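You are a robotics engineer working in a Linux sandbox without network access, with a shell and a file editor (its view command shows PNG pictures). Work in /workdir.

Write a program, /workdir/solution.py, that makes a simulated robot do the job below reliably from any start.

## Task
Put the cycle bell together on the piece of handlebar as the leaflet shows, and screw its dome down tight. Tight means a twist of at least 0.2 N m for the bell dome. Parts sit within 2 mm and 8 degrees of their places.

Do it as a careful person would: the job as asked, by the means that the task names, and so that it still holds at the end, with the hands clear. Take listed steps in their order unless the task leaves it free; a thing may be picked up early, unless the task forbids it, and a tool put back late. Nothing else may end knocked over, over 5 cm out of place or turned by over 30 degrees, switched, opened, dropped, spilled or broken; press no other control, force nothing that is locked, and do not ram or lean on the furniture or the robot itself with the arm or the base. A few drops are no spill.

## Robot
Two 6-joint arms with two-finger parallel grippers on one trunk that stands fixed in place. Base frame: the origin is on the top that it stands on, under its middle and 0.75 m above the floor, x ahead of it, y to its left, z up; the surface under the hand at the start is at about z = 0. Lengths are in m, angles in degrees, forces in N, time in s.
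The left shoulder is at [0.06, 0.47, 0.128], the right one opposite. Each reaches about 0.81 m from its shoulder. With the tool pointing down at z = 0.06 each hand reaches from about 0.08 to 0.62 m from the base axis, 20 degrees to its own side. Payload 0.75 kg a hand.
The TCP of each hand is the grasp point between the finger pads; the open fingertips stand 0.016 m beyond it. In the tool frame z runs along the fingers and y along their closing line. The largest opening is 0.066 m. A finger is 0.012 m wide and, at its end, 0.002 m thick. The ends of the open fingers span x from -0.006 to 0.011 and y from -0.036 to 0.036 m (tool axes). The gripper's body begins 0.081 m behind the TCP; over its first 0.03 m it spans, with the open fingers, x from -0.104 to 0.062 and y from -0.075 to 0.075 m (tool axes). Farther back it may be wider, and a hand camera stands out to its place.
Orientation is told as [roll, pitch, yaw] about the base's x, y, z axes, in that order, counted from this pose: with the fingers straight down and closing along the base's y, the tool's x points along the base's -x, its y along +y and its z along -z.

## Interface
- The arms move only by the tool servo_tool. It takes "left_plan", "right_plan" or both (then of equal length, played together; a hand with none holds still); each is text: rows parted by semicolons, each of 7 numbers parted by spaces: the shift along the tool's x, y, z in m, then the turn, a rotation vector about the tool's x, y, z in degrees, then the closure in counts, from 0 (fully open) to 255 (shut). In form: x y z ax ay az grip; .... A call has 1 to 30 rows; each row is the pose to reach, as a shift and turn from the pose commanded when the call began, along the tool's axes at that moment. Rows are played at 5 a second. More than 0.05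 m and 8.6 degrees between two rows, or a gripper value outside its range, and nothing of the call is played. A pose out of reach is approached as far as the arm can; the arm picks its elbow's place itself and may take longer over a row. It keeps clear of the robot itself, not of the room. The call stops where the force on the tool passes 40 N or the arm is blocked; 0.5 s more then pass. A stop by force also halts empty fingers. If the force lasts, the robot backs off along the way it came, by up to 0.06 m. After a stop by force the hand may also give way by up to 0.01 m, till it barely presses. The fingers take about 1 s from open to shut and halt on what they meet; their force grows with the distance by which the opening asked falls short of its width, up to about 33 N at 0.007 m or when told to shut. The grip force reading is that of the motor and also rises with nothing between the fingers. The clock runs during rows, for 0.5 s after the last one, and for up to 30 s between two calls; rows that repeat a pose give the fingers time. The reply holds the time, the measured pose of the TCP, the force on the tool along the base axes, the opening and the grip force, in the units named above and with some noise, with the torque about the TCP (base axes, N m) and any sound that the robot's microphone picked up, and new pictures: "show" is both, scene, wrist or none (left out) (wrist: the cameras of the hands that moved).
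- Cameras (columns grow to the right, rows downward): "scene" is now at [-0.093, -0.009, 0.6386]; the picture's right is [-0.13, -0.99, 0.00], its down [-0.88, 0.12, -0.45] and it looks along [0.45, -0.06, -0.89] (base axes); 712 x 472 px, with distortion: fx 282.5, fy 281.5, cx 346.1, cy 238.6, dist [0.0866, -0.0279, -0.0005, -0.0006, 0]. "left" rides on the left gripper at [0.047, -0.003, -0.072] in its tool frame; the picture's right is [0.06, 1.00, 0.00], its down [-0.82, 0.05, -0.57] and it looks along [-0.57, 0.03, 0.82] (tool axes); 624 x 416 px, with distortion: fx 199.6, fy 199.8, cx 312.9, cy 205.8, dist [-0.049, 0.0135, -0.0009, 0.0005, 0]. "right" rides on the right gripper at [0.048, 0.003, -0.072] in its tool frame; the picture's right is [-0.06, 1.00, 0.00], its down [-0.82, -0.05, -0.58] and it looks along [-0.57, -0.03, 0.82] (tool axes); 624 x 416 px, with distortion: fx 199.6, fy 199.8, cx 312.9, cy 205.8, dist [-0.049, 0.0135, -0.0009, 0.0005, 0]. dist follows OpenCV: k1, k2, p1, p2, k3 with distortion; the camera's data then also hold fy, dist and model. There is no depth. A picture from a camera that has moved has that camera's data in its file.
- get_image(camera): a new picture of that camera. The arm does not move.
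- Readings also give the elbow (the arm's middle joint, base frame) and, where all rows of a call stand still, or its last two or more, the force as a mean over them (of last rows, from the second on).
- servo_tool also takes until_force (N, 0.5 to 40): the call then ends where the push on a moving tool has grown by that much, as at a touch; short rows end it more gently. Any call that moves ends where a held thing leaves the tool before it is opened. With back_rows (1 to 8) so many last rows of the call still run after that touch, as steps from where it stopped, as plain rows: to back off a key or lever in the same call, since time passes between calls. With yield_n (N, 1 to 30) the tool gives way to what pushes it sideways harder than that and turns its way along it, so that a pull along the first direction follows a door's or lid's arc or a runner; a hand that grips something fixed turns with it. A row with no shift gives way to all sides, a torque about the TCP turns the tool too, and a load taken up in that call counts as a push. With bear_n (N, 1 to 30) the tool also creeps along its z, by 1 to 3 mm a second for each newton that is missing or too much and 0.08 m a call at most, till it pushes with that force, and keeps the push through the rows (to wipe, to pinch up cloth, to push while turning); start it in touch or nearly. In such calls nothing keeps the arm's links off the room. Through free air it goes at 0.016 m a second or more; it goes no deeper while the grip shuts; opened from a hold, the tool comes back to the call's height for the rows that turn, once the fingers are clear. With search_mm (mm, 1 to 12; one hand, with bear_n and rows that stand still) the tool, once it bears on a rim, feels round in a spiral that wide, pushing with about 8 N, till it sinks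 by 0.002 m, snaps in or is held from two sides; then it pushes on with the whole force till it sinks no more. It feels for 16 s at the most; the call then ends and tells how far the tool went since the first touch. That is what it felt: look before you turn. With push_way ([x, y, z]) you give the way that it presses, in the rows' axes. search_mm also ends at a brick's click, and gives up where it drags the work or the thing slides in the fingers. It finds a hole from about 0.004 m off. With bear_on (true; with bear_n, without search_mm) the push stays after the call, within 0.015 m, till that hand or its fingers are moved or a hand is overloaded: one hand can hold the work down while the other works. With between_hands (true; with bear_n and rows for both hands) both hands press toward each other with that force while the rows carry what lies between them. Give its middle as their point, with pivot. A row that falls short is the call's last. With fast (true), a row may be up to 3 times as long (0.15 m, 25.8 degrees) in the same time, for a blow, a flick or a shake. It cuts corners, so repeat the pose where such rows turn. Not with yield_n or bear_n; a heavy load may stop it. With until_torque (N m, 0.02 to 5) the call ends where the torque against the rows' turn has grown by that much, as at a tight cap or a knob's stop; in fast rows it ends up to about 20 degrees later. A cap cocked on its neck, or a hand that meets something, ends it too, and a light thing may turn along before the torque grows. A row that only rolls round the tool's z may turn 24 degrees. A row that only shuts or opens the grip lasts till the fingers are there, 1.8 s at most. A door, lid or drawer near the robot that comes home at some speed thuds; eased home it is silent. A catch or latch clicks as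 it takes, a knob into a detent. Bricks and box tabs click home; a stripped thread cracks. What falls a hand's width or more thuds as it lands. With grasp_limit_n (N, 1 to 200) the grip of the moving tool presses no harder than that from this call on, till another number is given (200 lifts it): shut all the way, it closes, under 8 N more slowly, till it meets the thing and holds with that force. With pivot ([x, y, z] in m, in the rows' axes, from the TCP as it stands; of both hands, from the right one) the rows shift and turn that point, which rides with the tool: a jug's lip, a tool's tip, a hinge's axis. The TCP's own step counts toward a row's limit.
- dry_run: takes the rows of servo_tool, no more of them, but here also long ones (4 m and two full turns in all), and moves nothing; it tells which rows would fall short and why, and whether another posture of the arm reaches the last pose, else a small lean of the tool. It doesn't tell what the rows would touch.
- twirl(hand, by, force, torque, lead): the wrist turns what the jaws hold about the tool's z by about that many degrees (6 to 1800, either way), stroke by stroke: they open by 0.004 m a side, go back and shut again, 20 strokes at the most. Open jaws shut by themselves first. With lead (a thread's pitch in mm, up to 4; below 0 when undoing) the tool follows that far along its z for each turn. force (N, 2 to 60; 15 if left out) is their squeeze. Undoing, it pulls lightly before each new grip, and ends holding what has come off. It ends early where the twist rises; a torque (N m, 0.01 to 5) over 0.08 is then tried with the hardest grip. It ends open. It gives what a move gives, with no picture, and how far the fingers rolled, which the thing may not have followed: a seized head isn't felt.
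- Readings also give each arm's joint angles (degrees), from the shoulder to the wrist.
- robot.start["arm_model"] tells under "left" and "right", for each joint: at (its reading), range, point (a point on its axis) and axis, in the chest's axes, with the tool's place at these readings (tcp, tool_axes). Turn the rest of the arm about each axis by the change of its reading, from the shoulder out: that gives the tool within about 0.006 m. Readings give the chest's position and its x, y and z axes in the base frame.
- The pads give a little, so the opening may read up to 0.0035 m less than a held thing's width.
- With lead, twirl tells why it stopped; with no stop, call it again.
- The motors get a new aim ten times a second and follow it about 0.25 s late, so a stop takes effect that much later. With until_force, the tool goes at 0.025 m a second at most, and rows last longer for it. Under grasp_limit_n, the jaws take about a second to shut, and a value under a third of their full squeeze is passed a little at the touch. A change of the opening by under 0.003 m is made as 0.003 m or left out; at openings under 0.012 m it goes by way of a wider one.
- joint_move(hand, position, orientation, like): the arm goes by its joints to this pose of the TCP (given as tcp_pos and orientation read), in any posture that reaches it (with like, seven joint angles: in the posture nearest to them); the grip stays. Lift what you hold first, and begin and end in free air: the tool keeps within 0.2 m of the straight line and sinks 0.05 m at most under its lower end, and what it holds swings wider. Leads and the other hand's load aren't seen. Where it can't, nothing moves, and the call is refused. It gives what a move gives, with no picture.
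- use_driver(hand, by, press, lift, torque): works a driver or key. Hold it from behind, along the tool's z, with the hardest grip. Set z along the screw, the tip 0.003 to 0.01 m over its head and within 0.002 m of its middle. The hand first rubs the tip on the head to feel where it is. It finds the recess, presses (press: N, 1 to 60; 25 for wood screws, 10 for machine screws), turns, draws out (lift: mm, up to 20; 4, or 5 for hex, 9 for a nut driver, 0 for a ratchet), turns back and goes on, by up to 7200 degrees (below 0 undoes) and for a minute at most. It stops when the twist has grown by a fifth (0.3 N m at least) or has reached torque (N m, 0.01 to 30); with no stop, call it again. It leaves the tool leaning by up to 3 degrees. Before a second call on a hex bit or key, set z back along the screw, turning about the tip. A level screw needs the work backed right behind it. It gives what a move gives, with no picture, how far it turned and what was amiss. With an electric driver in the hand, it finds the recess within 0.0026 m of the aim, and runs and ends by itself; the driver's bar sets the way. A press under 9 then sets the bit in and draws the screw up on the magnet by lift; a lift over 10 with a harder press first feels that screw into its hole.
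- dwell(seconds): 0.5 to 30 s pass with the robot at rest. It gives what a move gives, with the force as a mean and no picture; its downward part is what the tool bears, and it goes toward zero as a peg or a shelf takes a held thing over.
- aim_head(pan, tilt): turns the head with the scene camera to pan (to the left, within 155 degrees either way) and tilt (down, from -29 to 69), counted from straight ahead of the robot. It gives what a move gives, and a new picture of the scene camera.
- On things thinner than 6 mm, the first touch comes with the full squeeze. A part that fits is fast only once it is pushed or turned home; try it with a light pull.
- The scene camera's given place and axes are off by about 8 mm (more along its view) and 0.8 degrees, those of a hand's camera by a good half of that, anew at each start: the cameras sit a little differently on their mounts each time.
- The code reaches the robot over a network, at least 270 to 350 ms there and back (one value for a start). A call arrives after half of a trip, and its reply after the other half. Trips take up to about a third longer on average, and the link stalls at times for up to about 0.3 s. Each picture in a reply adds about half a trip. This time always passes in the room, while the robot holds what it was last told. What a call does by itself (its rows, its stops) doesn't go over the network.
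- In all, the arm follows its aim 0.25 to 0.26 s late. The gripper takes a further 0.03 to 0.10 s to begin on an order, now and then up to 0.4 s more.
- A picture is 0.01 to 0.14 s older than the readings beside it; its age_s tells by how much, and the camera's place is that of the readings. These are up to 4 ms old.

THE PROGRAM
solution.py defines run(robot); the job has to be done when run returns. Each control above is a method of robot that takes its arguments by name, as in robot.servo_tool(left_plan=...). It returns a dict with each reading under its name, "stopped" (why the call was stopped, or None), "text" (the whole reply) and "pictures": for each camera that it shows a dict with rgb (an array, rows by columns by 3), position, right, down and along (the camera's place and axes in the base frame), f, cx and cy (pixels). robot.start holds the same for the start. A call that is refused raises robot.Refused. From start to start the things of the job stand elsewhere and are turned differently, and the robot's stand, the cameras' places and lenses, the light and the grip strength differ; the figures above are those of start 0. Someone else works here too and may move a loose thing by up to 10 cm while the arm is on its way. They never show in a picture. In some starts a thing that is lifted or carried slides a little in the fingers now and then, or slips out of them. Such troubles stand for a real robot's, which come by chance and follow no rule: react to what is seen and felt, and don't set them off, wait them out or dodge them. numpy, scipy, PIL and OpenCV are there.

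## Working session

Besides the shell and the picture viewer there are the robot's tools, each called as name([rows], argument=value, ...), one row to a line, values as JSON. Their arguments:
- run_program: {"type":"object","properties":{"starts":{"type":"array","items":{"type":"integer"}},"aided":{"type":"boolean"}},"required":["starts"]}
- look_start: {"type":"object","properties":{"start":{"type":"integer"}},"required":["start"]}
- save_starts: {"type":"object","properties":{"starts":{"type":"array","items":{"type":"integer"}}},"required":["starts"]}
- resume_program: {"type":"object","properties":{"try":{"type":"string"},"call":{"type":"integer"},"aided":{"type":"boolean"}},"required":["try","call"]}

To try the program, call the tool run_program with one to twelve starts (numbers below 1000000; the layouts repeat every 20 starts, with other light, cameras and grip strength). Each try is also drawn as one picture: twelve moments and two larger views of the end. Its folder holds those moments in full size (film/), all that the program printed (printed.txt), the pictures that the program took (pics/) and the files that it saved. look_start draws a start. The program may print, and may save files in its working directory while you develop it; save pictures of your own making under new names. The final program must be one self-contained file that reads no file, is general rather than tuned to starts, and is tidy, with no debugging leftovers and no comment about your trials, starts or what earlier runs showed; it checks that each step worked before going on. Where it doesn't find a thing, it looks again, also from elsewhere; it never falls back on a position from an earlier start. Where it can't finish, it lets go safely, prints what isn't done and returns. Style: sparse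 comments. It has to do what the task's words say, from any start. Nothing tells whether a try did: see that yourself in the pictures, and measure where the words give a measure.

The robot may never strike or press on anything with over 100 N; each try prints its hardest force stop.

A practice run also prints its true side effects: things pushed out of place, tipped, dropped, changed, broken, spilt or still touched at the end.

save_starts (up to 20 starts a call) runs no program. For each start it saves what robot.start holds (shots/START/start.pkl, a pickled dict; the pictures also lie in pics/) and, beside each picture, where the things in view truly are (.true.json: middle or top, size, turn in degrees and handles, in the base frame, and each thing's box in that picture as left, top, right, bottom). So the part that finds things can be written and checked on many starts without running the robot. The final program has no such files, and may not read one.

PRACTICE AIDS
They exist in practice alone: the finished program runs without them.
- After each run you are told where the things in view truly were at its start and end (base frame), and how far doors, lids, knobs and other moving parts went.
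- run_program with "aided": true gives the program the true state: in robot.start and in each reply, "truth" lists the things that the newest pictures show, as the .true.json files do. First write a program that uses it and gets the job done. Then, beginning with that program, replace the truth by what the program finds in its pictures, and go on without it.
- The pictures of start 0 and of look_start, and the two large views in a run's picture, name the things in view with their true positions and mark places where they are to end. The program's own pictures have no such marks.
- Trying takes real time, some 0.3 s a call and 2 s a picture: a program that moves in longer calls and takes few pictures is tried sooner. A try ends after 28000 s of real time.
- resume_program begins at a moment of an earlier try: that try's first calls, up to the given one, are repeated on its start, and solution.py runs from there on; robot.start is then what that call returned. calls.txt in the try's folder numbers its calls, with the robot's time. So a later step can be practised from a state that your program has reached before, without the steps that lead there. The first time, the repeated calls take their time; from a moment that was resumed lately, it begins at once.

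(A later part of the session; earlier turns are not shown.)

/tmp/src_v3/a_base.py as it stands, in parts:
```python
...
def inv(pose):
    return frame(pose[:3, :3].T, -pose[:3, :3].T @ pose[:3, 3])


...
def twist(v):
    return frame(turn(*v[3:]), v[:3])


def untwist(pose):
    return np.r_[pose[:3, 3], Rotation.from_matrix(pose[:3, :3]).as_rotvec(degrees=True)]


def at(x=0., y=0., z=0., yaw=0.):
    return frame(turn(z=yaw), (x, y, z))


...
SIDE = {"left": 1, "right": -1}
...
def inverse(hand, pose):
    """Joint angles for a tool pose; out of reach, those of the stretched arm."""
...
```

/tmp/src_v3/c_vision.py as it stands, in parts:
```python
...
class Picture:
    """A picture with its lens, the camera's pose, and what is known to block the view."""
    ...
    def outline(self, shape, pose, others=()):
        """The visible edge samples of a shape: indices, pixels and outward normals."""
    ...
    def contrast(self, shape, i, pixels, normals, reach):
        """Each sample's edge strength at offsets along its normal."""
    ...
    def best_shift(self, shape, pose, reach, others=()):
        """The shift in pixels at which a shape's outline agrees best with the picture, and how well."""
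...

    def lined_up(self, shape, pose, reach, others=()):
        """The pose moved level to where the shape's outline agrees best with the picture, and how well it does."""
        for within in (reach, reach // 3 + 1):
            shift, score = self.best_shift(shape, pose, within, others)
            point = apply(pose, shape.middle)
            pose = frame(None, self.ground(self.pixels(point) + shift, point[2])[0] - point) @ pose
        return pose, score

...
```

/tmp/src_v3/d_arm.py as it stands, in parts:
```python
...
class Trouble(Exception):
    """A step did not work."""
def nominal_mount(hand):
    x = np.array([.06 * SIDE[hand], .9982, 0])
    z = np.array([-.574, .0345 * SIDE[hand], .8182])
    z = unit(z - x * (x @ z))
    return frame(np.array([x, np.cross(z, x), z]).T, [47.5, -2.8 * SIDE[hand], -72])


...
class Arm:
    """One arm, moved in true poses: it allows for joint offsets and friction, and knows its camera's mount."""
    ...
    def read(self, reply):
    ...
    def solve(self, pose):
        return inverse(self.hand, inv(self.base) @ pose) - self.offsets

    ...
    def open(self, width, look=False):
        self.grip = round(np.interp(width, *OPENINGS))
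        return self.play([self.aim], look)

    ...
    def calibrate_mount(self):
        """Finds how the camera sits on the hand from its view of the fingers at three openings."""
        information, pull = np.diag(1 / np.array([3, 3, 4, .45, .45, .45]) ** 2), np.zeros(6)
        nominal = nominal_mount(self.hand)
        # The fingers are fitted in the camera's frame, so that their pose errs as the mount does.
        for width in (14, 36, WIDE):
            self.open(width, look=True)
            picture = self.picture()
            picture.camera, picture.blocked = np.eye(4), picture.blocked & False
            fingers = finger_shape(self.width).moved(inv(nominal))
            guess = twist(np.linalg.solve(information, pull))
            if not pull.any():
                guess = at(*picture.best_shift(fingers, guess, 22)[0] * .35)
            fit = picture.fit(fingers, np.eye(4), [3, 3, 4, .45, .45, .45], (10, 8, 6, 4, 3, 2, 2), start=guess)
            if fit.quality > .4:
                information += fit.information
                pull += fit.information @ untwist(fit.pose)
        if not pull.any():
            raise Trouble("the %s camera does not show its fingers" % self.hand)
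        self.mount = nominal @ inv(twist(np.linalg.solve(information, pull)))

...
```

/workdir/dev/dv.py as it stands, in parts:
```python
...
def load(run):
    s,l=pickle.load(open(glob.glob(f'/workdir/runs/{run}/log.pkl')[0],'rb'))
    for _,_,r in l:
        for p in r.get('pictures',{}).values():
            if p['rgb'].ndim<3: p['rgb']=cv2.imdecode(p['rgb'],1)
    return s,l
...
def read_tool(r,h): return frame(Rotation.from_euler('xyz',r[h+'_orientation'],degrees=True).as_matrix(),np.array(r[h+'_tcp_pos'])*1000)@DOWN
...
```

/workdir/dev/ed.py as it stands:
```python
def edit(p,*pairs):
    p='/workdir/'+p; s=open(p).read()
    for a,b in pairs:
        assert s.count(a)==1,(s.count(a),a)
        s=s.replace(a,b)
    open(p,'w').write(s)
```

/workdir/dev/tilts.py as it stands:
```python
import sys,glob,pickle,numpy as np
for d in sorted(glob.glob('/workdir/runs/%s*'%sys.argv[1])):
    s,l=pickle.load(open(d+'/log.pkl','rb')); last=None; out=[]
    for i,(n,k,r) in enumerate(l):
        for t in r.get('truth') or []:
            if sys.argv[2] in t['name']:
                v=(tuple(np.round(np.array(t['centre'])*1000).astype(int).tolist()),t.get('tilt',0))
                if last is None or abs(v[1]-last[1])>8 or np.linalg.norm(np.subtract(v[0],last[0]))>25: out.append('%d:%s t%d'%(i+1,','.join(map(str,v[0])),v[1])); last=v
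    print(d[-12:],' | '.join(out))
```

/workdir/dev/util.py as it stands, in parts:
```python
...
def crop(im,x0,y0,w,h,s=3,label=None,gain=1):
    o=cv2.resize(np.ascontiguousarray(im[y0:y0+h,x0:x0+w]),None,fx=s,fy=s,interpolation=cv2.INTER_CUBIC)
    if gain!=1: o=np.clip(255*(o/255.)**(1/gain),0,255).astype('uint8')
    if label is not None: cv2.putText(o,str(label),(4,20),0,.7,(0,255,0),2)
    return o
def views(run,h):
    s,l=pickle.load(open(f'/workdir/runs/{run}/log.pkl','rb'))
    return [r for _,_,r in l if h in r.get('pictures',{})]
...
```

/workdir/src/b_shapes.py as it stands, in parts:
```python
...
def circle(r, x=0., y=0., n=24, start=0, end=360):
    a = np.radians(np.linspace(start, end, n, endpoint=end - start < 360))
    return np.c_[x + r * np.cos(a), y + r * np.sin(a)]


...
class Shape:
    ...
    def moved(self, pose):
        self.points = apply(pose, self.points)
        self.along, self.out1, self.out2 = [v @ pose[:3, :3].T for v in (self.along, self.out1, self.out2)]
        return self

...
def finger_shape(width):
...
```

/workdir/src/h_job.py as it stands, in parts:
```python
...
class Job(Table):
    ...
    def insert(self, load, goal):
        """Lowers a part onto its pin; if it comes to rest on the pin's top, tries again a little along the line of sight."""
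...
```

run_program(starts=[310,311,312,313,314,315,316,317,318,319], aided=true)

```text
start 310: the program ran to its end; ended at 1310 s after 406 calls; force stops 0; side effects: none; picture: runs/029_start310/film.png
truly, at the start (base frame, m): red thumb lever middle [0.188, -0.147, 0.008], turned 41.0 degrees; cream gear wheel middle [0.275, 0.183, 0.005], turned -119.0 degrees; blue gear bridge middle [0.242, -0.107, 0.003], turned -71.0 degrees; bell striker middle [0.284, -0.038, 0.011], turned 38.0 degrees; bell dome middle [0.015, -0.151, 0.015], turned 100.0 degrees; bell leaflet middle [0.449, -0.011, 0.133], turned -90.0 degrees; striker rest middle [0.185, -0.23, 0.01], turned -90.0 degrees
truly, at the end (base frame, m): red thumb lever middle [0.201, -0.023, 0.054], turned -91.0 degrees; bell dome middle [0.225, -0.02, 0.068], turned -10.0 degrees; scrap tray middle [0.22, 0.52, 0.013], turned -90.0 degrees; cracked seal middle [0.315, 0.59, 0.007], turned -90.0 degrees; striker rest middle [0.185, -0.23, 0.01], turned -90.0 degrees; new seal middle [0.13, 0.6, 0.007], turned -90.0 degrees; pump leaflet middle [0.489, 0.71, 0.133], turned -90.0 degrees; bell leaflet middle [0.449, -0.011, 0.133], turned -90.0 degrees
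Trouble: the thumb lever has moved.
Trouble: the right hand was stopped on its way.
Trouble: the right hand was stopped on its way.
Trouble: the striker has moved.
Trouble: the right hand has no clear way.
The bell is together; its dome took a twist of 0.58 N m.
calls 406 pics 173 t 1310.2 cpu 253

start 311: the program ran to its end; ended at 1017 s after 330 calls; force stops 0; side effects: none; picture: runs/029_start311/film.png
truly, at the start (base frame, m): red thumb lever middle [0.261, 0.229, 0.008], turned -62.0 degrees; cream gear wheel middle [0.211, -0.118, 0.005], turned 39.0 degrees; blue gear bridge middle [0.285, -0.017, 0.003], turned -107.0 degrees; bell striker middle [0.172, 0.095, 0.011], turned 82.0 degrees; bell dome middle [0.021, 0.147, 0.015], turned 39.0 degrees; bell leaflet middle [0.463, 0.069, 0.133], turned -94.0 degrees; striker rest middle [0.185, -0.18, 0.01], turned -90.0 degrees
truly, at the end (base frame, m): red thumb lever middle [0.201, 0.027, 0.054], turned -91.0 degrees; bell dome middle [0.225, 0.03, 0.068], turned 82.0 degrees; scrap tray middle [0.22, 0.57, 0.013], turned -90.0 degrees; striker rest middle [0.185, -0.18, 0.01], turned -90.0 degrees; bell leaflet middle [0.463, 0.069, 0.133], turned -94.0 degrees; cracked seal middle [0.315, 0.64, 0.007], turned -90.0 degrees; new seal middle [0.13, 0.65, 0.007], turned -90.0 degrees; pump leaflet middle [0.488, 0.76, 0.133], turned -90.0 degrees
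Trouble: the left hand was stopped on its way.
Trouble: the left hand was stopped on its way.
Trouble: the left hand has no clear way.
The bell is together; its dome took a twist of 0.48 N m.
calls 330 pics 138 t 1016.5 cpu 183

start 312: the program ran to its end; ended at 882 s after 307 calls; force stops 0; side effects: none; picture: runs/029_start312/film.png
truly, at the start (base frame, m): red thumb lever middle [0.215, -0.029, 0.008], turned 91.0 degrees; cream gear wheel middle [0.39, -0.005, 0.005], turned 101.0 degrees; blue gear bridge middle [0.267, -0.139, 0.003], turned -63.0 degrees; bell striker middle [0.395, -0.083, 0.011], turned -66.0 degrees; bell dome middle [0.402, 0.09, 0.015], turned -25.0 degrees; striker rest middle [0.285, -0.23, 0.01], turned -90.0 degrees; bell leaflet middle [0.589, -0.02, 0.133], turned -90.0 degrees; scrap tray middle [0.32, 0.52, 0.013], turned -90.0 degrees
truly, at the end (base frame, m): red thumb lever middle [0.301, -0.023, 0.054], turned -86.0 degrees; bell dome middle [0.325, -0.02, 0.068], turned 50.0 degrees; scrap tray middle [0.32, 0.52, 0.013], turned -90.0 degrees; striker rest middle [0.285, -0.23, 0.01], turned -90.0 degrees; cracked seal middle [0.415, 0.59, 0.007], turned -90.0 degrees; new seal middle [0.23, 0.6, 0.007], turned -90.0 degrees; bell leaflet middle [0.589, -0.02, 0.133], turned -90.0 degrees; pump leaflet middle [0.588, 0.71, 0.133], turned -90.0 degrees
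Trouble: the right hand was stopped on its way.
Trouble: the gear wheel has moved.
Trouble: the right hand was stopped on its way.
The bell is together; its dome took a twist of 0.52 N m.
calls 307 pics 126 t 881.6 cpu 146

start 313: the program ran to its end; ended at 836 s after 270 calls; force stops 0; side effects: none; picture: runs/029_start313/film.png
truly, at the start (base frame, m): red thumb lever middle [0.159, 0.106, 0.008], turned 138.0 degrees; cream gear wheel middle [0.444, -0.174, 0.005], turned 77.0 degrees; blue gear bridge middle [0.389, 0.031, 0.003], turned -108.0 degrees; bell striker middle [0.417, 0.166, 0.011], turned -159.0 degrees; bell dome middle [0.255, -0.043, 0.015], turned 49.0 degrees; striker rest middle [0.285, -0.18, 0.01], turned -90.0 degrees; bell leaflet middle [0.591, 0.036, 0.133], turned -88.0 degrees
truly, at the end (base frame, m): red thumb lever middle [0.301, 0.027, 0.054], turned -89.0 degrees; bell dome middle [0.325, 0.03, 0.068], turned 5.0 degrees; scrap tray middle [0.32, 0.57, 0.013], turned -90.0 degrees; striker rest middle [0.285, -0.18, 0.01], turned -90.0 degrees; cracked seal middle [0.415, 0.64, 0.007], turned -90.0 degrees; new seal middle [0.23, 0.65, 0.007], turned -90.0 degrees; bell leaflet middle [0.591, 0.036, 0.133], turned -88.0 degrees
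Trouble: the right hand was stopped on its way.
Trouble: the left hand was stopped on its way.
The bell is together; its dome took a twist of 0.64 N m.
calls 270 pics 114 t 836.3 cpu 141

start 314: the program ran to its end; ended at 1194 s after 299 calls; force stops 2, the hardest at 42 N; side effects: none; picture: runs/029_start314/film.png
truly, at the start (base frame, m): red thumb lever middle [0.208, 0.094, 0.008], turned 70.0 degrees; cream gear wheel middle [0.259, -0.054, 0.005], turned -124.0 degrees; blue gear bridge middle [0.365, -0.125, 0.003], turned -66.0 degrees; bell striker middle [0.277, 0.08, 0.011], turned -120.0 degrees; bell dome middle [0.438, -0.051, 0.015], turned -29.0 degrees; striker rest middle [0.285, -0.28, 0.01], turned -90.0 degrees; bell leaflet middle [0.589, -0.07, 0.133], turned -90.0 degrees; scrap tray middle [0.32, 0.47, 0.013], turned -90.0 degrees
truly, at the end (base frame, m): red thumb lever middle [0.126, 0.119, 0.008], turned 101.0 degrees; cream gear wheel middle [0.259, -0.054, 0.005], turned -124.0 degrees; blue gear bridge middle [0.365, -0.125, 0.003], turned -66.0 degrees; bell striker middle [0.277, 0.08, 0.011], turned -120.0 degrees; bell dome middle [0.438, -0.051, 0.015], turned -29.0 degrees; scrap tray middle [0.32, 0.47, 0.013], turned -90.0 degrees; striker rest middle [0.285, -0.28, 0.01], turned -90.0 degrees; cracked seal middle [0.415, 0.54, 0.007], turned -90.0 degrees; new seal middle [0.23, 0.55, 0.007], turned -90.0 degrees; pump leaflet middle [0.589, 0.66, 0.133], turned -90.0 degrees; bell leaflet middle [0.589, -0.07, 0.133], turned -90.0 degrees
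Trouble: the right hand was stopped on its way.
Trouble: the thumb lever is not where it was seen.
Trouble: the left hand does not get to its place.
Trouble: the left hand does not get to its place.
Trouble: the left hand does not get to its place.
Trouble: the thumb lever is not where it was seen.
Trouble: the thumb lever was not found.
Trouble: the thumb lever is not where it was seen.
Trouble: the thumb lever is not where it was seen.
Trouble: the thumb lever was not found.
Not done: put on the thumb lever; put on the gear wheel; put on the gear bridge; put on the striker; put on the dome; screw the dome tight; see that all sits straight.
calls 299 pics 125 t 1193.9 cpu 431

start 315: the program ran to its end; ended at 1381 s after 409 calls; force stops 0; side effects: none; picture: runs/029_start315/film.png
truly, at the start (base frame, m): red thumb lever middle [0.197, 0.239, 0.008], turned 91.0 degrees; cream gear wheel middle [0.376, 0.108, 0.005], turned -125.0 degrees; blue gear bridge middle [0.302, -0.082, 0.003], turned -53.0 degrees; bell striker middle [0.237, -0.066, 0.011], turned -18.0 degrees; bell dome middle [0.205, 0.065, 0.015], turned -12.0 degrees; bell leaflet middle [0.529, 0.094, 0.133], turned -89.0 degrees; striker rest middle [0.285, -0.18, 0.01], turned -90.0 degrees; scrap tray middle [0.32, 0.57, 0.013], turned -90.0 degrees
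truly, at the end (base frame, m): red thumb lever middle [0.099, 0.264, 0.008], turned 102.0 degrees; cream gear wheel middle [0.376, 0.108, 0.005], turned -125.0 degrees; blue gear bridge middle [0.302, -0.082, 0.003], turned -53.0 degrees; bell striker middle [0.237, -0.066, 0.011], turned -18.0 degrees; bell dome middle [0.205, 0.065, 0.015], turned -12.0 degrees; striker rest middle [0.285, -0.18, 0.01], turned -90.0 degrees; scrap tray middle [0.32, 0.57, 0.013], turned -90.0 degrees; bell leaflet middle [0.529, 0.094, 0.133], turned -89.0 degrees; cracked seal middle [0.415, 0.64, 0.007], turned -90.0 degrees; new seal middle [0.23, 0.65, 0.007], turned -90.0 degrees
Trouble: the left hand was stopped on its way.
Trouble: the thumb lever is not where it was seen.
Trouble: the thumb lever is not where it was seen.
Trouble: the thumb lever is not where it was seen.
Trouble: the thumb lever is not where it was seen.
Trouble: the thumb lever is not where it was seen.
Trouble: the thumb lever is not where it was seen.
Trouble: the thumb lever is not where it was seen.
Trouble: the thumb lever is not where it was seen.
Trouble: the thumb lever is not where it was seen.
Not done: put on the thumb lever; put on the gear wheel; put on the gear bridge; put on the striker; put on the dome; screw the dome tight; see that all sits straight.
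calls 409 pics 142 t 1381.1 cpu 317

start 316: the program ran to its end; ended at 1200 s after 381 calls; force stops 0; side effects: none; picture: runs/029_start316/film.png
truly, at the start (base frame, m): red thumb lever middle [0.506, -0.072, 0.008], turned -60.0 degrees; cream gear wheel middle [0.369, 0.156, 0.005], turned -79.0 degrees; blue gear bridge middle [0.3, -0.229, 0.003], turned -44.0 degrees; bell striker middle [0.168, -0.172, 0.011], turned 10.0 degrees; bell dome middle [0.143, -0.06, 0.015], turned 23.0 degrees; striker rest middle [0.335, -0.33, 0.01], turned -90.0 degrees; bell leaflet middle [0.649, -0.205, 0.133], turned -90.0 degrees
truly, at the end (base frame, m): red thumb lever middle [0.351, -0.124, 0.054], turned -85.0 degrees; bell dome middle [0.375, -0.12, 0.068], turned 158.0 degrees; striker rest middle [0.335, -0.33, 0.01], turned -90.0 degrees; scrap tray middle [0.37, 0.42, 0.013], turned -90.0 degrees; new seal middle [0.28, 0.5, 0.007], turned -90.0 degrees; cracked seal middle [0.465, 0.49, 0.007], turned -90.0 degrees; bell leaflet middle [0.649, -0.205, 0.133], turned -90.0 degrees; pump leaflet middle [0.639, 0.61, 0.133], turned -90.0 degrees
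Trouble: the right hand was stopped on its way.
Trouble: the right hand was stopped on its way.
Trouble: no hand can take the dome where it lies.
Trouble: the dome is not where it was seen.
The bell is together; its dome took a twist of 0.33 N m.
calls 381 pics 155 t 1199.9 cpu 179

start 317: the program ran to its end; ended at 878 s after 310 calls; force stops 0; side effects: none; picture: runs/029_start317/film.png
truly, at the start (base frame, m): red thumb lever middle [0.295, 0.053, 0.008], turned 45.0 degrees; cream gear wheel middle [0.402, 0.064, 0.005], turned -6.0 degrees; blue gear bridge middle [0.38, -0.158, 0.003], turned -61.0 degrees; bell striker middle [0.31, 0.123, 0.011], turned -73.0 degrees; bell dome middle [0.265, -0.042, 0.015], turned 156.0 degrees; striker rest middle [0.335, -0.23, 0.01], turned -90.0 degrees; bell leaflet middle [0.595, -0.141, 0.133], turned -102.0 degrees; scrap tray middle [0.37, 0.52, 0.013], turned -90.0 degrees
truly, at the end (base frame, m): red thumb lever middle [0.351, -0.023, 0.054], turned -89.0 degrees; bell dome middle [0.375, -0.02, 0.068], turned 126.0 degrees; striker rest middle [0.335, -0.23, 0.01], turned -90.0 degrees; scrap tray middle [0.37, 0.52, 0.013], turned -90.0 degrees; new seal middle [0.28, 0.6, 0.007], turned -90.0 degrees; cracked seal middle [0.465, 0.59, 0.007], turned -90.0 degrees; bell leaflet middle [0.595, -0.141, 0.133], turned -102.0 degrees
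Trouble: the left hand was stopped on its way.
Trouble: the right hand was stopped on its way.
The bell is together; its dome took a twist of 0.50 N m.
calls 310 pics 133 t 878.2 cpu 138

start 318: the program ran to its end; ended at 906 s after 288 calls; force stops 0; side effects: none; picture: runs/029_start318/film.png
truly, at the start (base frame, m): red thumb lever middle [0.346, -0.048, 0.008], turned 93.0 degrees; cream gear wheel middle [0.237, -0.126, 0.005], turned 178.0 degrees; blue gear bridge middle [0.215, -0.076, 0.003], turned -42.0 degrees; bell striker middle [0.166, 0.066, 0.011], turned 144.0 degrees; bell dome middle [0.092, -0.154, 0.015], turned 158.0 degrees; bell leaflet middle [0.498, 0.048, 0.133], turned -95.0 degrees; striker rest middle [0.235, -0.18, 0.01], turned -90.0 degrees
truly, at the end (base frame, m): red thumb lever middle [0.251, 0.027, 0.054], turned -89.0 degrees; bell dome middle [0.275, 0.03, 0.068], turned 158.0 degrees; scrap tray middle [0.27, 0.57, 0.013], turned -90.0 degrees; striker rest middle [0.235, -0.18, 0.01], turned -90.0 degrees; cracked seal middle [0.365, 0.64, 0.007], turned -90.0 degrees; bell leaflet middle [0.498, 0.048, 0.133], turned -95.0 degrees; new seal middle [0.18, 0.65, 0.007], turned -90.0 degrees
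Trouble: the right hand was stopped on its way.
Trouble: the thumb lever is not where it was seen.
Trouble: the right hand was stopped on its way.
The bell is together; its dome took a twist of 0.51 N m.
calls 288 pics 122 t 906.2 cpu 195

start 319: the program ran to its end; ended at 815 s after 271 calls; force stops 0; side effects: none; picture: runs/029_start319/film.png
truly, at the start (base frame, m): red thumb lever middle [0.316, 0.211, 0.008], turned -61.0 degrees; cream gear wheel middle [0.063, 0.082, 0.005], turned -28.0 degrees; blue gear bridge middle [0.217, -0.094, 0.003], turned -45.0 degrees; bell striker middle [0.37, -0.142, 0.011], turned 34.0 degrees; bell dome middle [0.164, 0.213, 0.015], turned 149.0 degrees; bell leaflet middle [0.467, 0.108, 0.133], turned -92.0 degrees; striker rest middle [0.185, -0.18, 0.01], turned -90.0 degrees
truly, at the end (base frame, m): red thumb lever middle [0.201, 0.027, 0.054], turned -89.0 degrees; bell dome middle [0.225, 0.03, 0.068], turned 128.0 degrees; scrap tray middle [0.22, 0.57, 0.013], turned -90.0 degrees; striker rest middle [0.185, -0.18, 0.01], turned -90.0 degrees; bell leaflet middle [0.467, 0.108, 0.133], turned -92.0 degrees; cracked seal middle [0.315, 0.64, 0.007], turned -90.0 degrees; new seal middle [0.13, 0.65, 0.007], turned -90.0 degrees; pump leaflet middle [0.489, 0.76, 0.133], turned -90.0 degrees
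Trouble: the right hand was stopped on its way.
Trouble: the right hand was stopped on its way.
The bell is together; its dome took a twist of 0.57 N m.
calls 271 pics 112 t 814.9 cpu 150
```

```bash
cd /workdir && python3 dev/check.py 029 | cut -c5-200; python3 dev/tilts.py 029_start314 lever; python3 dev/tilts.py 029_start315 lever; for s in 314 315; do echo; grep -v "sees \(str\|dome\|gear\)\|calib\|stand \[\|=====" runs/029_start$s/notes.txt | sed -n '/DROP/,$p' | cut -c1-150 | head -40; done
```

```text
start310 |lev 0.0 -1 t3 @50 |gea 1.0 +0 t0 @90 |bri 0.9 +0 t178 @-1 |str 0.0 +0 t0 @271 |dom 0.0 +0 t0 @331 F17 [0.63] NOT IN:1 SLID:1 RELAY:4 TROUBLE:5 examined:8
start311 |lev 0.0 -1 t3 @74 |gea 0.0 +0 t1 @142 |bri 0.9 +0 t2 @180 |str 0.0 +0 t0 @208 |dom 0.0 +0 t0 @263 F18 [0.56] NOT IN:2 SLID:1 RELAY:1 TROUBLE:3 examined:5
start312 |lev 0.0 +4 t4 @78 |gea 0.0 +0 t2 @117 |bri 0.9 +0 t2 @169 |str 0.0 +1 t0 @194 |dom 0.0 +0 t0 @227 F12 [0.57] RELAY:1 TROUBLE:3 examined:3 REPLY:1
start313 |lev 0.0 +1 t3 @33 |gea 0.0 +0 t0 @91 |bri 0.9 +0 t2 @155 |str 0.0 +0 t0 @179 |dom 0.0 +0 t0 @203 F15 [0.7] TROUBLE:2 examined:4 REPLY:1
start314 |lev 339.1 -169 t0 @-1 |gea 185.2 +0 t0 @-1 |bri 107.3 -31 t0 @-1 |str 213.3 -30 t0 @-1 |dom 53.0 +0 t0 @-1 F39 [] TROUBLE:10 STOPPED:2 examined:7
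start315 |lev 222.8 -168 t0 @-1 |gea 186.3 +0 t0 @-1 |bri 183.6 -18 t0 @-1 |str 143.5 +72 t0 @-1 |dom 53.0 +0 t0 @-1 F11 [] TROUBLE:10 REPLY:1
start316 |lev 1.0 +5 t3 @32 |gea 0.0 +0 t1 @59 |bri 0.9 +0 t2 @172 |str 0.0 +0 t0 @196 |dom 0.0 +0 t0 @305 F16 [0.43] NOT IN:1 SLID:1 RELAY:3 TROUBLE:4 examined:9 REPLY:1
start317 |lev 0.0 +1 t3 @31 |gea 1.0 +0 t0 @95 |bri 0.9 +0 t2 @119 |str 0.0 +2 t0 @145 |dom 0.0 +0 t0 @229 F12 [0.56] NOT IN:1 RELAY:1 TROUBLE:2 examined:3
start318 |lev 0.0 +1 t3 @58 |gea 1.0 +0 t0 @138 |bri 0.9 +0 t2 @159 |str 0.0 +0 t0 @188 |dom 0.0 +0 t0 @211 F23 [0.59] RELAY:1 TROUBLE:3 examined:5 REPLY:1
start319 |lev 0.0 +1 t3 @29 |gea 1.0 +0 t0 @54 |bri 0.9 +0 t2 @109 |str 0.0 +0 t0 @171 |dom 0.0 +0 t0 @196 F13 [0.62] RELAY:2 TROUBLE:2 examined:4
029_start314 1:208,94,8 t0 | 22:204,77,105 t1 | 23:126,119,8 t0
029_start315 1:197,239,8 t0 | 23:196,240,108 t1 | 24:99,264,8 t0
```

```bash
cd /workdir && for s in 314 315; do echo; grep -v "sees \(str\|dome\|gear\)\|calib\|stand \[\|=====" runs/029_start$s/notes.txt | sed -n '/DROP/,$p' | cut -c1-150 | head -36; done; grep -c . runs/029_start31[45]/notes.txt
```

```text
runs/029_start314/notes.txt:269
runs/029_start315/notes.txt:404
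```

```bash
cd /workdir && for s in 314 315; do echo; grep -v "sees \(str\|dome\|gear\)\|calib\|stand \[\|=====" runs/029_start$s/notes.txt | awk -F'[][]' '$2>=21' | cut -c1-150 | head -32; done
```

```text
[21]    held [ 0.06  0.1  -0.   -0.03 -0.26 -0.23] 0.67 loose [ 0.08  0.1  -0.04 -0.1  -0.53 -0.25] 0.67
[24] TROUBLE the right hand was stopped on its way
[30]   sees thumb lever 0.68 [114.06 110.63  -0.  ] -173.78 0.00 moved inf
[41]   sees thumb lever 0.65 [117.39 118.18  -0.05] -176.92 0.01 moved 8.25
[41]   first look 0.73 [117.44 118.06  -0.56] -176.88 0.15 -0.60
[43]   examined 2 0.09 [116.74 117.18  -2.14] -176.64 0.15 -2.16
[43] TROUBLE the thumb lever is not where it was seen
[88]   sees thumb lever 0.71 [115.48 127.74  -0.07] -176.37 0.01 moved inf
[90]   first look 0.76 [116.58 118.87  -0.8 ] -176.65 0.16 -0.85
[92]   examined 2 0.66 [117.13 118.35  -0.96] -176.82 0.82 -1.16
[92]  plan left final 3.32 (0, 0, 7, 180, 8.7, 3, 0.0, False, 0) lean 12 open 22.70 costs 0.64 2.68 [303.2  -71.66]
[94]   refit [-2.22  2.72 -1.08] -0.30 0.73 at [114.91 121.07  -2.04]
[95]   refit [ 0.71 -0.23 -0.86] -0.18 0.61 at [115.62 120.84  -2.9 ]
[96]   at [ 1.22 -0.93  5.42] [3.4, 5.5, 24.2]
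[97]   at [ 1.12 -0.93  5.42] [2.2, 7.4, 31.0]
[97] TROUBLE the left hand does not get to its place
[105]   first look 0.75 [116.89 118.8   -0.62] -176.76 0.19 -0.67
[107]   examined 2 0.70 [117.09 118.49  -0.85] -176.84 1.00 -0.96
[107]  plan left final 3.49 (0, 0, 7, 180, 8.7, 3, 0.0, False, 0) lean 24 open 22.70 costs 1.13 2.36 [303.2  -71.66]
[109]   refit [-3.67  1.38 -0.35] -0.11 0.60 at [113.42 119.87  -1.2 ]
[110]   refit [ 0.67 -0.69 -1.1 ] -0.28 0.62 at [114.09 119.18  -2.29]
[111]   at [ 3.18 -0.38  6.6 ] [4.1, 5.8, 24.9]
[112]   at [ 2.98 -0.67  6.63] [8.3, 8.3, 37.5]
[112] TROUBLE the left hand does not get to its place
[113] STOPPED stopped in row 1 (left hand): the force on the tool passed its limit at 41 N (the readings are from after the stop); the commanded pose 
[120]   first look 0.72 [116.72 118.65  -0.58] -176.89 0.15 -0.62
[122]   examined 2 0.48 [116.63 118.97   0.12] -176.63 0.79 0.06
[122]  plan left final 3.97 (0, 0, 7, 340, 8.7, 3, 0.5, False, 0) lean -12 open 22.70 costs 1.27 2.70 [303.2  -71.66]
[126]   refit [-6.96 -2.27 -0.71] 0.32 0.67 at [109.67 116.7   -0.59]
[127]   refit [-0.47  0.35 -1.54] 0.04 0.58 at [109.2  117.05  -2.13]
[128]   at [ 0.12 -1.5   5.  ] [2.2, 4.3, 20.3]
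[129]   at [ 0.15 -1.4   4.95] [1.8, 5.0, 25.8]

[21]    held [ 0.08  0.1   0.28  0.72 -0.84  0.37] 0.68 loose [ 0.07  0.12  0.35  0.74 -1.22  0.39] 0.68
[21]   width 7.60 32.80 miss [-0.52  0.1   0.22]
[22]    held [-0.03  0.05  0.1   0.1   0.05 -0.18] 0.66 loose [-0.1   0.08  0.21  0.3   0.03 -0.18] 0.66
[24] REPLY heard thud
[25] TROUBLE the left hand was stopped on its way
[30]   sees thumb lever 0.74 [ 91.83 274.1    0.01] -175.11 0.00 moved inf
[31] TROUBLE the thumb lever is not where it was seen
[82]   sees thumb lever 0.62 [ 96.39 265.41   0.06] -172.93 0.01 moved inf
[83] TROUBLE the thumb lever is not where it was seen
[129]   sees thumb lever 0.63 [ 96.26 265.46   0.04] -172.65 0.01 moved inf
[130] TROUBLE the thumb lever is not where it was seen
[174]   sees thumb lever 0.60 [ 96.46 265.12   0.06] -172.87 0.00 moved inf
[175] TROUBLE the thumb lever is not where it was seen
[221]   sees thumb lever 0.58 [ 95.99 265.58   0.06] -173.28 0.01 moved inf
[222] TROUBLE the thumb lever is not where it was seen
[268]   sees thumb lever 0.58 [ 95.74 265.     0.04] -173.27 0.01 moved inf
[269] TROUBLE the thumb lever is not where it was seen
[313]   sees thumb lever 0.62 [ 96.21 265.13   0.04] -172.85 0.01 moved inf
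[314] TROUBLE the thumb lever is not where it was seen
[360]   sees thumb lever 0.63 [ 96.05 265.22   0.06] -173.09 0.01 moved inf
[361] TROUBLE the thumb lever is not where it was seen
[405]   sees thumb lever 0.62 [ 96.01 265.35   0.06] -172.99 0.00 moved inf
[406] TROUBLE the thumb lever is not where it was seen
```

```bash
cd /workdir && grep "calib\|  stand \[" runs/029_start314/notes.txt | cut -c1-150; cat > /tmp/k.py <<'E'
import sys; sys.path.insert(0,'/workdir/dev')
from dv import *
ims=[]
s,l=load('029_start314')
for i in (41,42,43,94,95,96,97,110,111,127,128):
    n,k,r=l[i-1]; h='left'
    T=read_tool(r,h); print(i,round(r['t']),T[:3,3].round(),'z',T[:3,2],'x',T[:3,0],'q',inverse(h,T).round(),r[h+'_wrist_force'],r[h+'_wrist_torque'])
    if h in r.get('pictures',{}) and i in (42,43,95,127): ims.append(r['pictures'][h]['rgb'])
cv2.imwrite('/tmp/k.png',np.vstack([np.hstack(ims[:2]),np.hstack(ims[2:4])])[...,::-1])
E
python3 /tmp/k.py
```

```text
[8]   calib right [-20.79   5.53   2.97   2.01   2.41  -0.17] 0.73 346.47
[9]   calib right [ 0.16  1.02 -0.13  0.17 -0.17 -0.11] 0.69 341.87
[11]   calib right [-0.07 -0.57 -0.14 -0.14 -0.1  -0.02] 0.78 336.39
[12]   calib right [ 0.07  0.37 -0.27  0.01  0.14  0.05] 0.73 342.41
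[12]   stand [322.27 -70.56] 0.40 offsets [ 0.    0.03  0.4  -3.   -0.11  1.02] base [-7.85  6.93]
[35]   calib left [ 1.44 -8.54 -4.74 -1.03  0.37 -3.87] 0.80 358.09
[36]   calib left [-1.69  4.11 -0.62 -0.07  0.57  0.14] 0.75 319.26
[38]   calib left [-2.81 -7.04  0.72 -1.08 -0.49  0.07] 0.75 352.52
[39]   calib left [ 2.34 -0.79  0.51  0.14 -0.14  0.18] 0.79 341.37
[39]   stand [322.27 -70.56] -2.71 offsets [ 0.   -1.12  0.97  0.67  1.1   0.69] base [-0.57 -1.96]
41 131 [119. 104. 106.] z [ 0.   -0.03 -1.  ] x [-0.18  0.98 -0.03] q [-81.   5. 107.  -0.  66.  -1.] [1.1, -5.5, 0.1] [0.12, 0.05, 0.02]
42 146 [122. 111.  53.] z [-0.   -0.03 -1.  ] x [-0.19  0.98 -0.02] q [-80.   9. 113.  -0.  56.  -1.] [-0.3, -0.9, 1.9] [0.16, -0.03, 0.02]
43 150 [122. 114.  50.] z [-0.01 -0.02 -1.  ] x [-0.98 -0.2   0.02] q [-80.   9. 114.  -1.  56. -91.] [0.4, 0.1, 1.1] [0.02, 0.02, 0.0]
94 363 [130. 112.  47.] z [-0.21 -0.05 -0.98] x [-0.98 -0.07  0.21] q [-72.  11. 113. -15.  58. -68.] [-0.2, 0.1, 1.2] [0.07, 0.05, 0.01]
95 366 [125. 115.  25.] z [-0.21 -0.05 -0.98] x [-0.98 -0.07  0.21] q [-73.  13. 115. -15.  54. -68.] [0.0, -0.7, 1.4] [0.14, 0.02, -0.03]
96 368 [125. 114.  18.] z [-0.2  -0.05 -0.98] x [-0.98 -0.06  0.21] q [-73.  14. 116. -16.  52. -67.] [3.4, 5.5, 24.2] [0.37, 0.04, 0.0]
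97 371 [124. 114.  18.] z [-0.2  -0.05 -0.98] x [-0.98 -0.06  0.21] q [-73.  14. 116. -16.  52. -67.] [2.2, 7.4, 31.0] [0.45, 0.1, -0.02]
110 437 [129. 114.  22.] z [-0.41 -0.08 -0.91] x [-0.91 -0.05  0.41] q [-66.  17. 114. -28.  58. -53.] [2.2, -1.6, 2.0] [0.15, 0.05, -0.08]
111 440 [128. 114.  18.] z [-0.39 -0.08 -0.92] x [-0.92 -0.05  0.39] q [-67.  17. 114. -28.  57. -54.] [4.1, 5.8, 24.9] [0.57, 0.2, -0.17]
127 514 [112. 110.  25.] z [-0.21  0.03 -0.98] x [ 0.94 -0.26 -0.21] q [-76.  16. 111. -13.  58. 127.] [0.5, -1.2, 2.3] [0.1, 0.04, -0.06]
128 517 [110. 109.  20.] z [-0.21  0.02 -0.98] x [ 0.94 -0.26 -0.21] q [-76.  16. 112. -13.  57. 127.] [2.2, 4.3, 20.3] [0.03, -0.06, -0.07]
```

View /tmp/k.png

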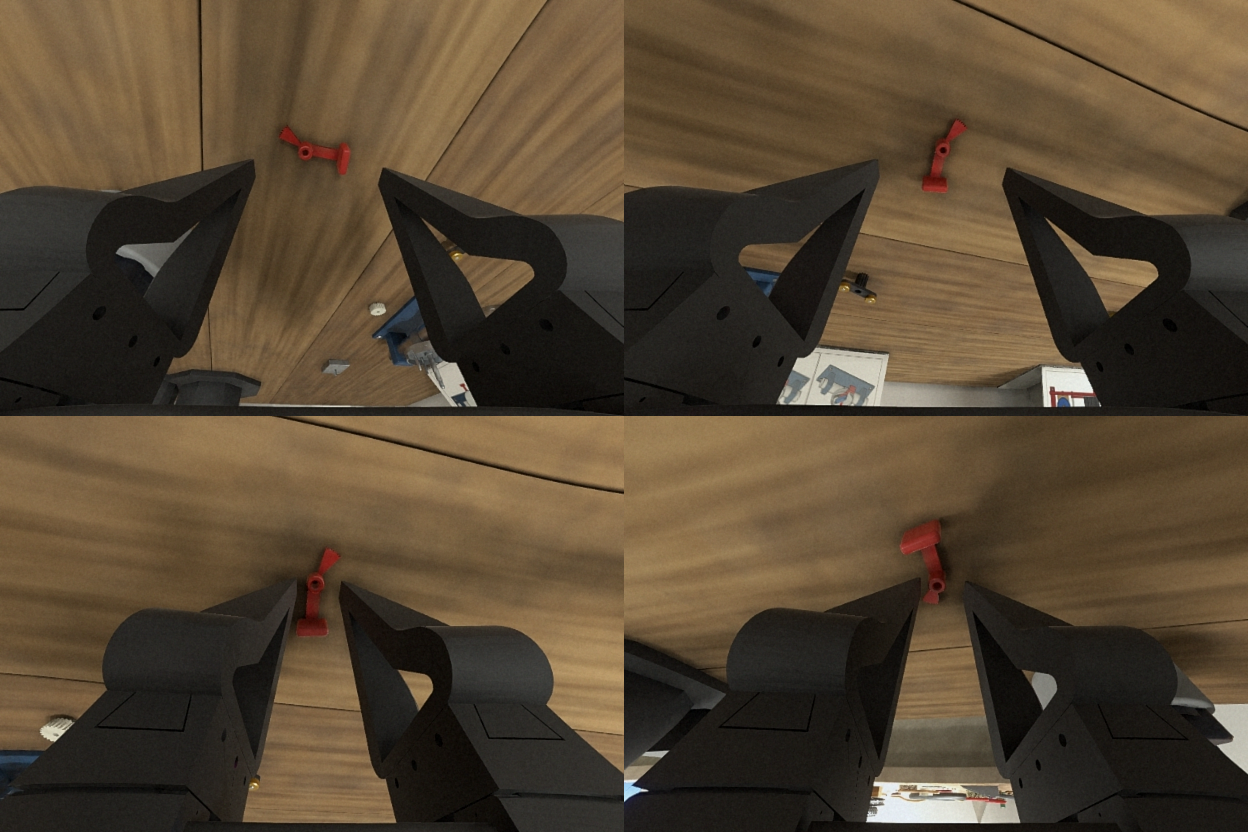

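```bash
cd /workdir && cat > /tmp/mnt.py <<'E'
import sys,types; sys.path.insert(0,'/workdir/dev')
from dv import *
from multiprocessing import Pool
class Fake:
    def __init__(s,start,rs): s.start=start; s.rs=list(rs)
    def servo_tool(s,**k): return s.rs.pop(0)
_fit=Picture.fit; Q=[]
def fit(self,*a,**k):
    f=_fit(self,*a,**k); Q.append((self,a[0],f)); return f
Picture.fit=fit
def cal(run):
    s,l=load(run); out=[]
    for h in SIDE:
        for i in range(len(l)-2):
            if all(h+'_plan' in l[i+j][1] and h in l[i+j][2].get('pictures',{}) and abs(l[i+j][2][h+'_width']*1000-w)<2.5 for j,w in enumerate((14,36,65.6))):
                a=Arm(Fake(s,[x[2] for x in l[i:i+3]]),h); Q.clear()
                try: a.calibrate_mount()
                except Trouble: pass
                out.append((h,untwist(inv(nominal_mount(h))@a.mount),list(Q))); break
    return out
def one(run):
    return ['%s %s %s q %s'%(run,h[0],m,' '.join('%.2f'%f.quality for _,_,f in q)) for h,m,q in cal(run)]
if __name__=='__main__':
    runs=sorted(d.split('/')[-1] for a in sys.argv[1:] for d in glob.glob('/workdir/runs/%s*'%a))
    with Pool(2) as P: print('\n'.join(sum(P.map(one,runs),[])))
E
OMP_NUM_THREADS=1 python3 /tmp/mnt.py 029
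```

```text
029_start310 l [-0.55  2.9   4.84  0.12  0.13  0.04] q 0.91 0.89 0.88
029_start310 r [ 0.86 -2.05  5.24 -0.15 -0.12  0.33] q 0.91 0.88 0.91
029_start311 l [ 2.95  1.85 -0.27 -0.03  0.1  -0.09] q 0.96 0.94 0.93
029_start311 r [ 0.61  0.59 -2.5  -0.04 -0.21  0.17] q 0.95 0.96 0.94
029_start312 l [-2.43  1.61  1.96 -0.2   0.48 -0.07] q 0.89 0.88 0.91
029_start312 r [ 1.21  0.04 10.75  0.59  0.15 -0.09] q 0.93 0.91 0.95
029_start313 l [ 0.82  3.33 -0.67  0.38  0.2   0.34] q 0.95 0.93 0.92
029_start313 r [ 2.01  0.58 -2.05 -0.27 -0.01  0.4 ] q 0.97 0.96 0.94
029_start314 l [-3.05  0.83  3.58 -0.01  1.44  0.11] q 0.84 0.81 0.76
029_start314 r [ 0.15  0.35  5.18  0.23 -0.15 -0.07] q 0.89 0.89 0.94
029_start315 l [ 0.97 -0.67  1.11 -0.13  0.24  0.14] q 0.93 0.95 0.90
029_start315 r [-0.72  5.39  6.05  0.07  0.09  0.17] q 0.90 0.90 0.89
029_start316 l [ 0.56  5.95  1.28 -0.45  0.2   0.01] q 0.82 0.88 0.93
029_start316 r [-2.62  2.11  7.1  -0.41 -0.38 -0.19] q 0.91 0.88 0.92
029_start317 l [-3.24  1.28 -0.92 -0.01  0.4   0.03] q 0.93 0.89 0.92
029_start317 r [ 1.   -1.39  2.03  0.14  0.03  0.2 ] q 0.87 0.92 0.94
029_start318 l [-2.98 -1.51 -1.92  0.26  0.25 -0.01] q 0.96 0.95 0.93
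029_start318 r [-4.61 -4.33  8.64 -0.25  0.07  0.02] q 0.94 0.92 0.92
029_start319 l [ 4.33 -0.86  2.99 -0.01 -0.03  0.19] q 0.91 0.91 0.89
029_start319 r [ 4.62  2.41 -3.96  0.03  0.02 -0.5 ] q 0.92 0.93 0.90
```

```bash
cd /workdir && cat > /tmp/mnt2.py <<'E'
exec(open('/tmp/mnt.py').read().split("def one")[0])
ims=[]
for h,m,q in cal('029_start314'):
    if h!='left': continue
    for pic,shape,f in q:
        print(untwist(f.pose),f.quality)
    for pic,shape,f in (q[0],q[2]):
        im=crop(np.clip(pic.rgb,0,255).astype('uint8'),40,130,540,286,2,None,1.0); im=(255*(im/255.)**.6).astype('uint8')
        for p in pic.outline(shape,f.pose)[1][::3]: cv2.circle(im,tuple(np.round((p-[40,130]+.5)*2*8-4).astype(int).tolist()),7,(0,255,0),-1,cv2.LINE_AA,3)
        ims.append(im)
cv2.imwrite('/tmp/k.png',np.vstack(ims)[...,::-1])
E
python3 /tmp/mnt2.py
```

```text
[ 0.87  0.01 -7.28  0.1   0.4  -0.71] 0.8386258496612217
[-0.14 -0.44 -4.27  0.12  0.54 -0.79] 0.8086072393119854
[-1.04 -0.45 -3.57  0.12  0.38 -0.64] 0.7633668352861493
```

View /tmp/k.png

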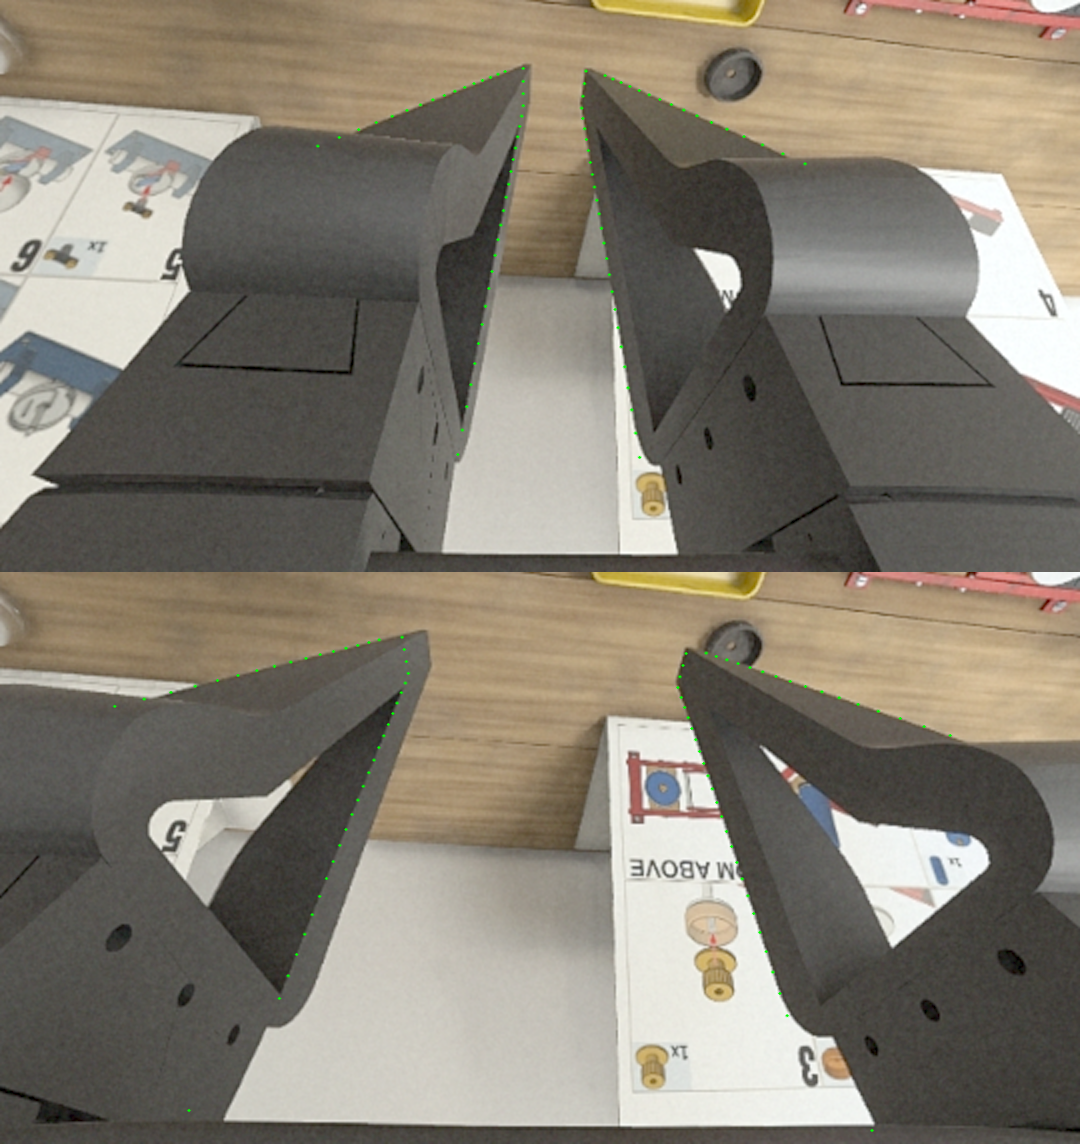

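```bash
cd /workdir && OMP_NUM_THREADS=1 python3 /tmp/mnt.py 016 017 018 019 02 > /tmp/mnt_old.txt; python3 - <<'E'
import sys; sys.path.insert(0,'/workdir/dev')
from ed import edit
edit('src/c_vision.py',
("""    def lined_up(self""",'''    def strength(self, shape, pose):
        """The mean contrast right on a shape's outline."""
        return self.contrast(shape, *self.outline(shape, pose), 0)[1].max(1).mean()

    def lined_up(self'''))
edit('src/d_arm.py',
("""        information, pull = np.diag(1 / np.array([3, 3, 4, .45, .45, .45]) ** 2), np.zeros(6)
        nominal = nominal_mount(self.hand)
""","""        nominal, sigma, views = nominal_mount(self.hand), np.array([3, 3, 4, .45, .45, .45]), []
"""),
("""            fingers = finger_shape(self.width).moved(inv(nominal))
            guess = twist(np.linalg.solve(information, pull))
            if not pull.any():
                guess = at(*picture.best_shift(fingers, guess, 22)[0] * .35)
            fit = picture.fit(fingers, np.eye(4), [3, 3, 4, .45, .45, .45], (10, 8, 6, 4, 3, 2, 2), start=guess)
            if fit.quality > .4:
                information += fit.information
                pull += fit.information @ untwist(fit.pose)
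        if not pull.any():
            raise Trouble("the %s camera does not show its fingers" % self.hand)
""","""            views.append((picture, finger_shape(self.width).moved(inv(nominal))))
        picture, fingers = views[0]
        starts = [at(*picture.best_shift(fingers, at(z=z), 26)[0] * .35, z) for z in (-10, -5, 0, 5, 10)]
        found = [picture.fit(fingers, np.eye(4), sigma, (10, 8, 6, 4, 3, 2), start=start).pose for start in starts for picture, fingers in views]
        start = max(found, key=lambda pose: sum(picture.strength(fingers, pose) for picture, fingers in views))
        fits = [picture.fit(fingers, np.eye(4), sigma, (4, 3, 2, 2), start=start) for picture, fingers in views]
        if min(fit.quality for fit in fits) < .4:
            raise Trouble("the %s camera does not show its fingers" % self.hand)
        information = np.diag(sigma ** -2) + sum(fit.information for fit in fits)
        pull = sum(fit.information @ untwist(fit.pose) for fit in fits)
"""))
E
sed -i 's/for _,_,f in q)) for h/for _,_,f in q[-3:])) for h/' /tmp/mnt.py; time OMP_NUM_THREADS=1 python3 /tmp/mnt.py 016 017 018 019 02 > /tmp/mnt_new.txt; python3 - <<'E'
import re,numpy as np
def rd(f): return {tuple(l.split()[:2]):np.array(re.findall(r'-?\d+\.\d*',l[14:]),float) for l in open(f)}
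a,b=rd('/tmp/mnt_old.txt'),rd('/tmp/mnt_new.txt'); print(len(a),len(b))
np.set_printoptions(precision=2,suppress=True,linewidth=200)
for k in a:
    if abs(a[k][:3]-b[k][:3]).max()>.4 or b[k][6:].min()<.8: print(k,a[k],b[k])
B=np.array(list(b.values())); print(B.mean(0),B.std(0),abs(B).max(0))
E
```

```text
160 160
('027_start300', 'r') [-4.3   2.26  1.47 -0.2   0.2  -0.08  0.78  0.8   0.84] [-4.3   2.26  1.47 -0.19  0.2  -0.08  0.78  0.8   0.84]
('029_start314', 'l') [-3.05  0.83  3.58 -0.01  1.44  0.11  0.84  0.81  0.76] [-3.64  3.28 -6.02 -0.15  0.65 -0.15  0.89  0.92  0.9 ]
[-0.13  0.33  0.68 -0.01  0.02  0.01  0.93  0.93  0.93] [2.52 2.55 5.65 0.25 0.26 0.27 0.04 0.03 0.03] [ 9.02  5.95 20.63  0.78  0.71  0.7   0.98  0.98  0.97]
real	0m56.030s
user	1m48.184s
sys	0m1.682s
```

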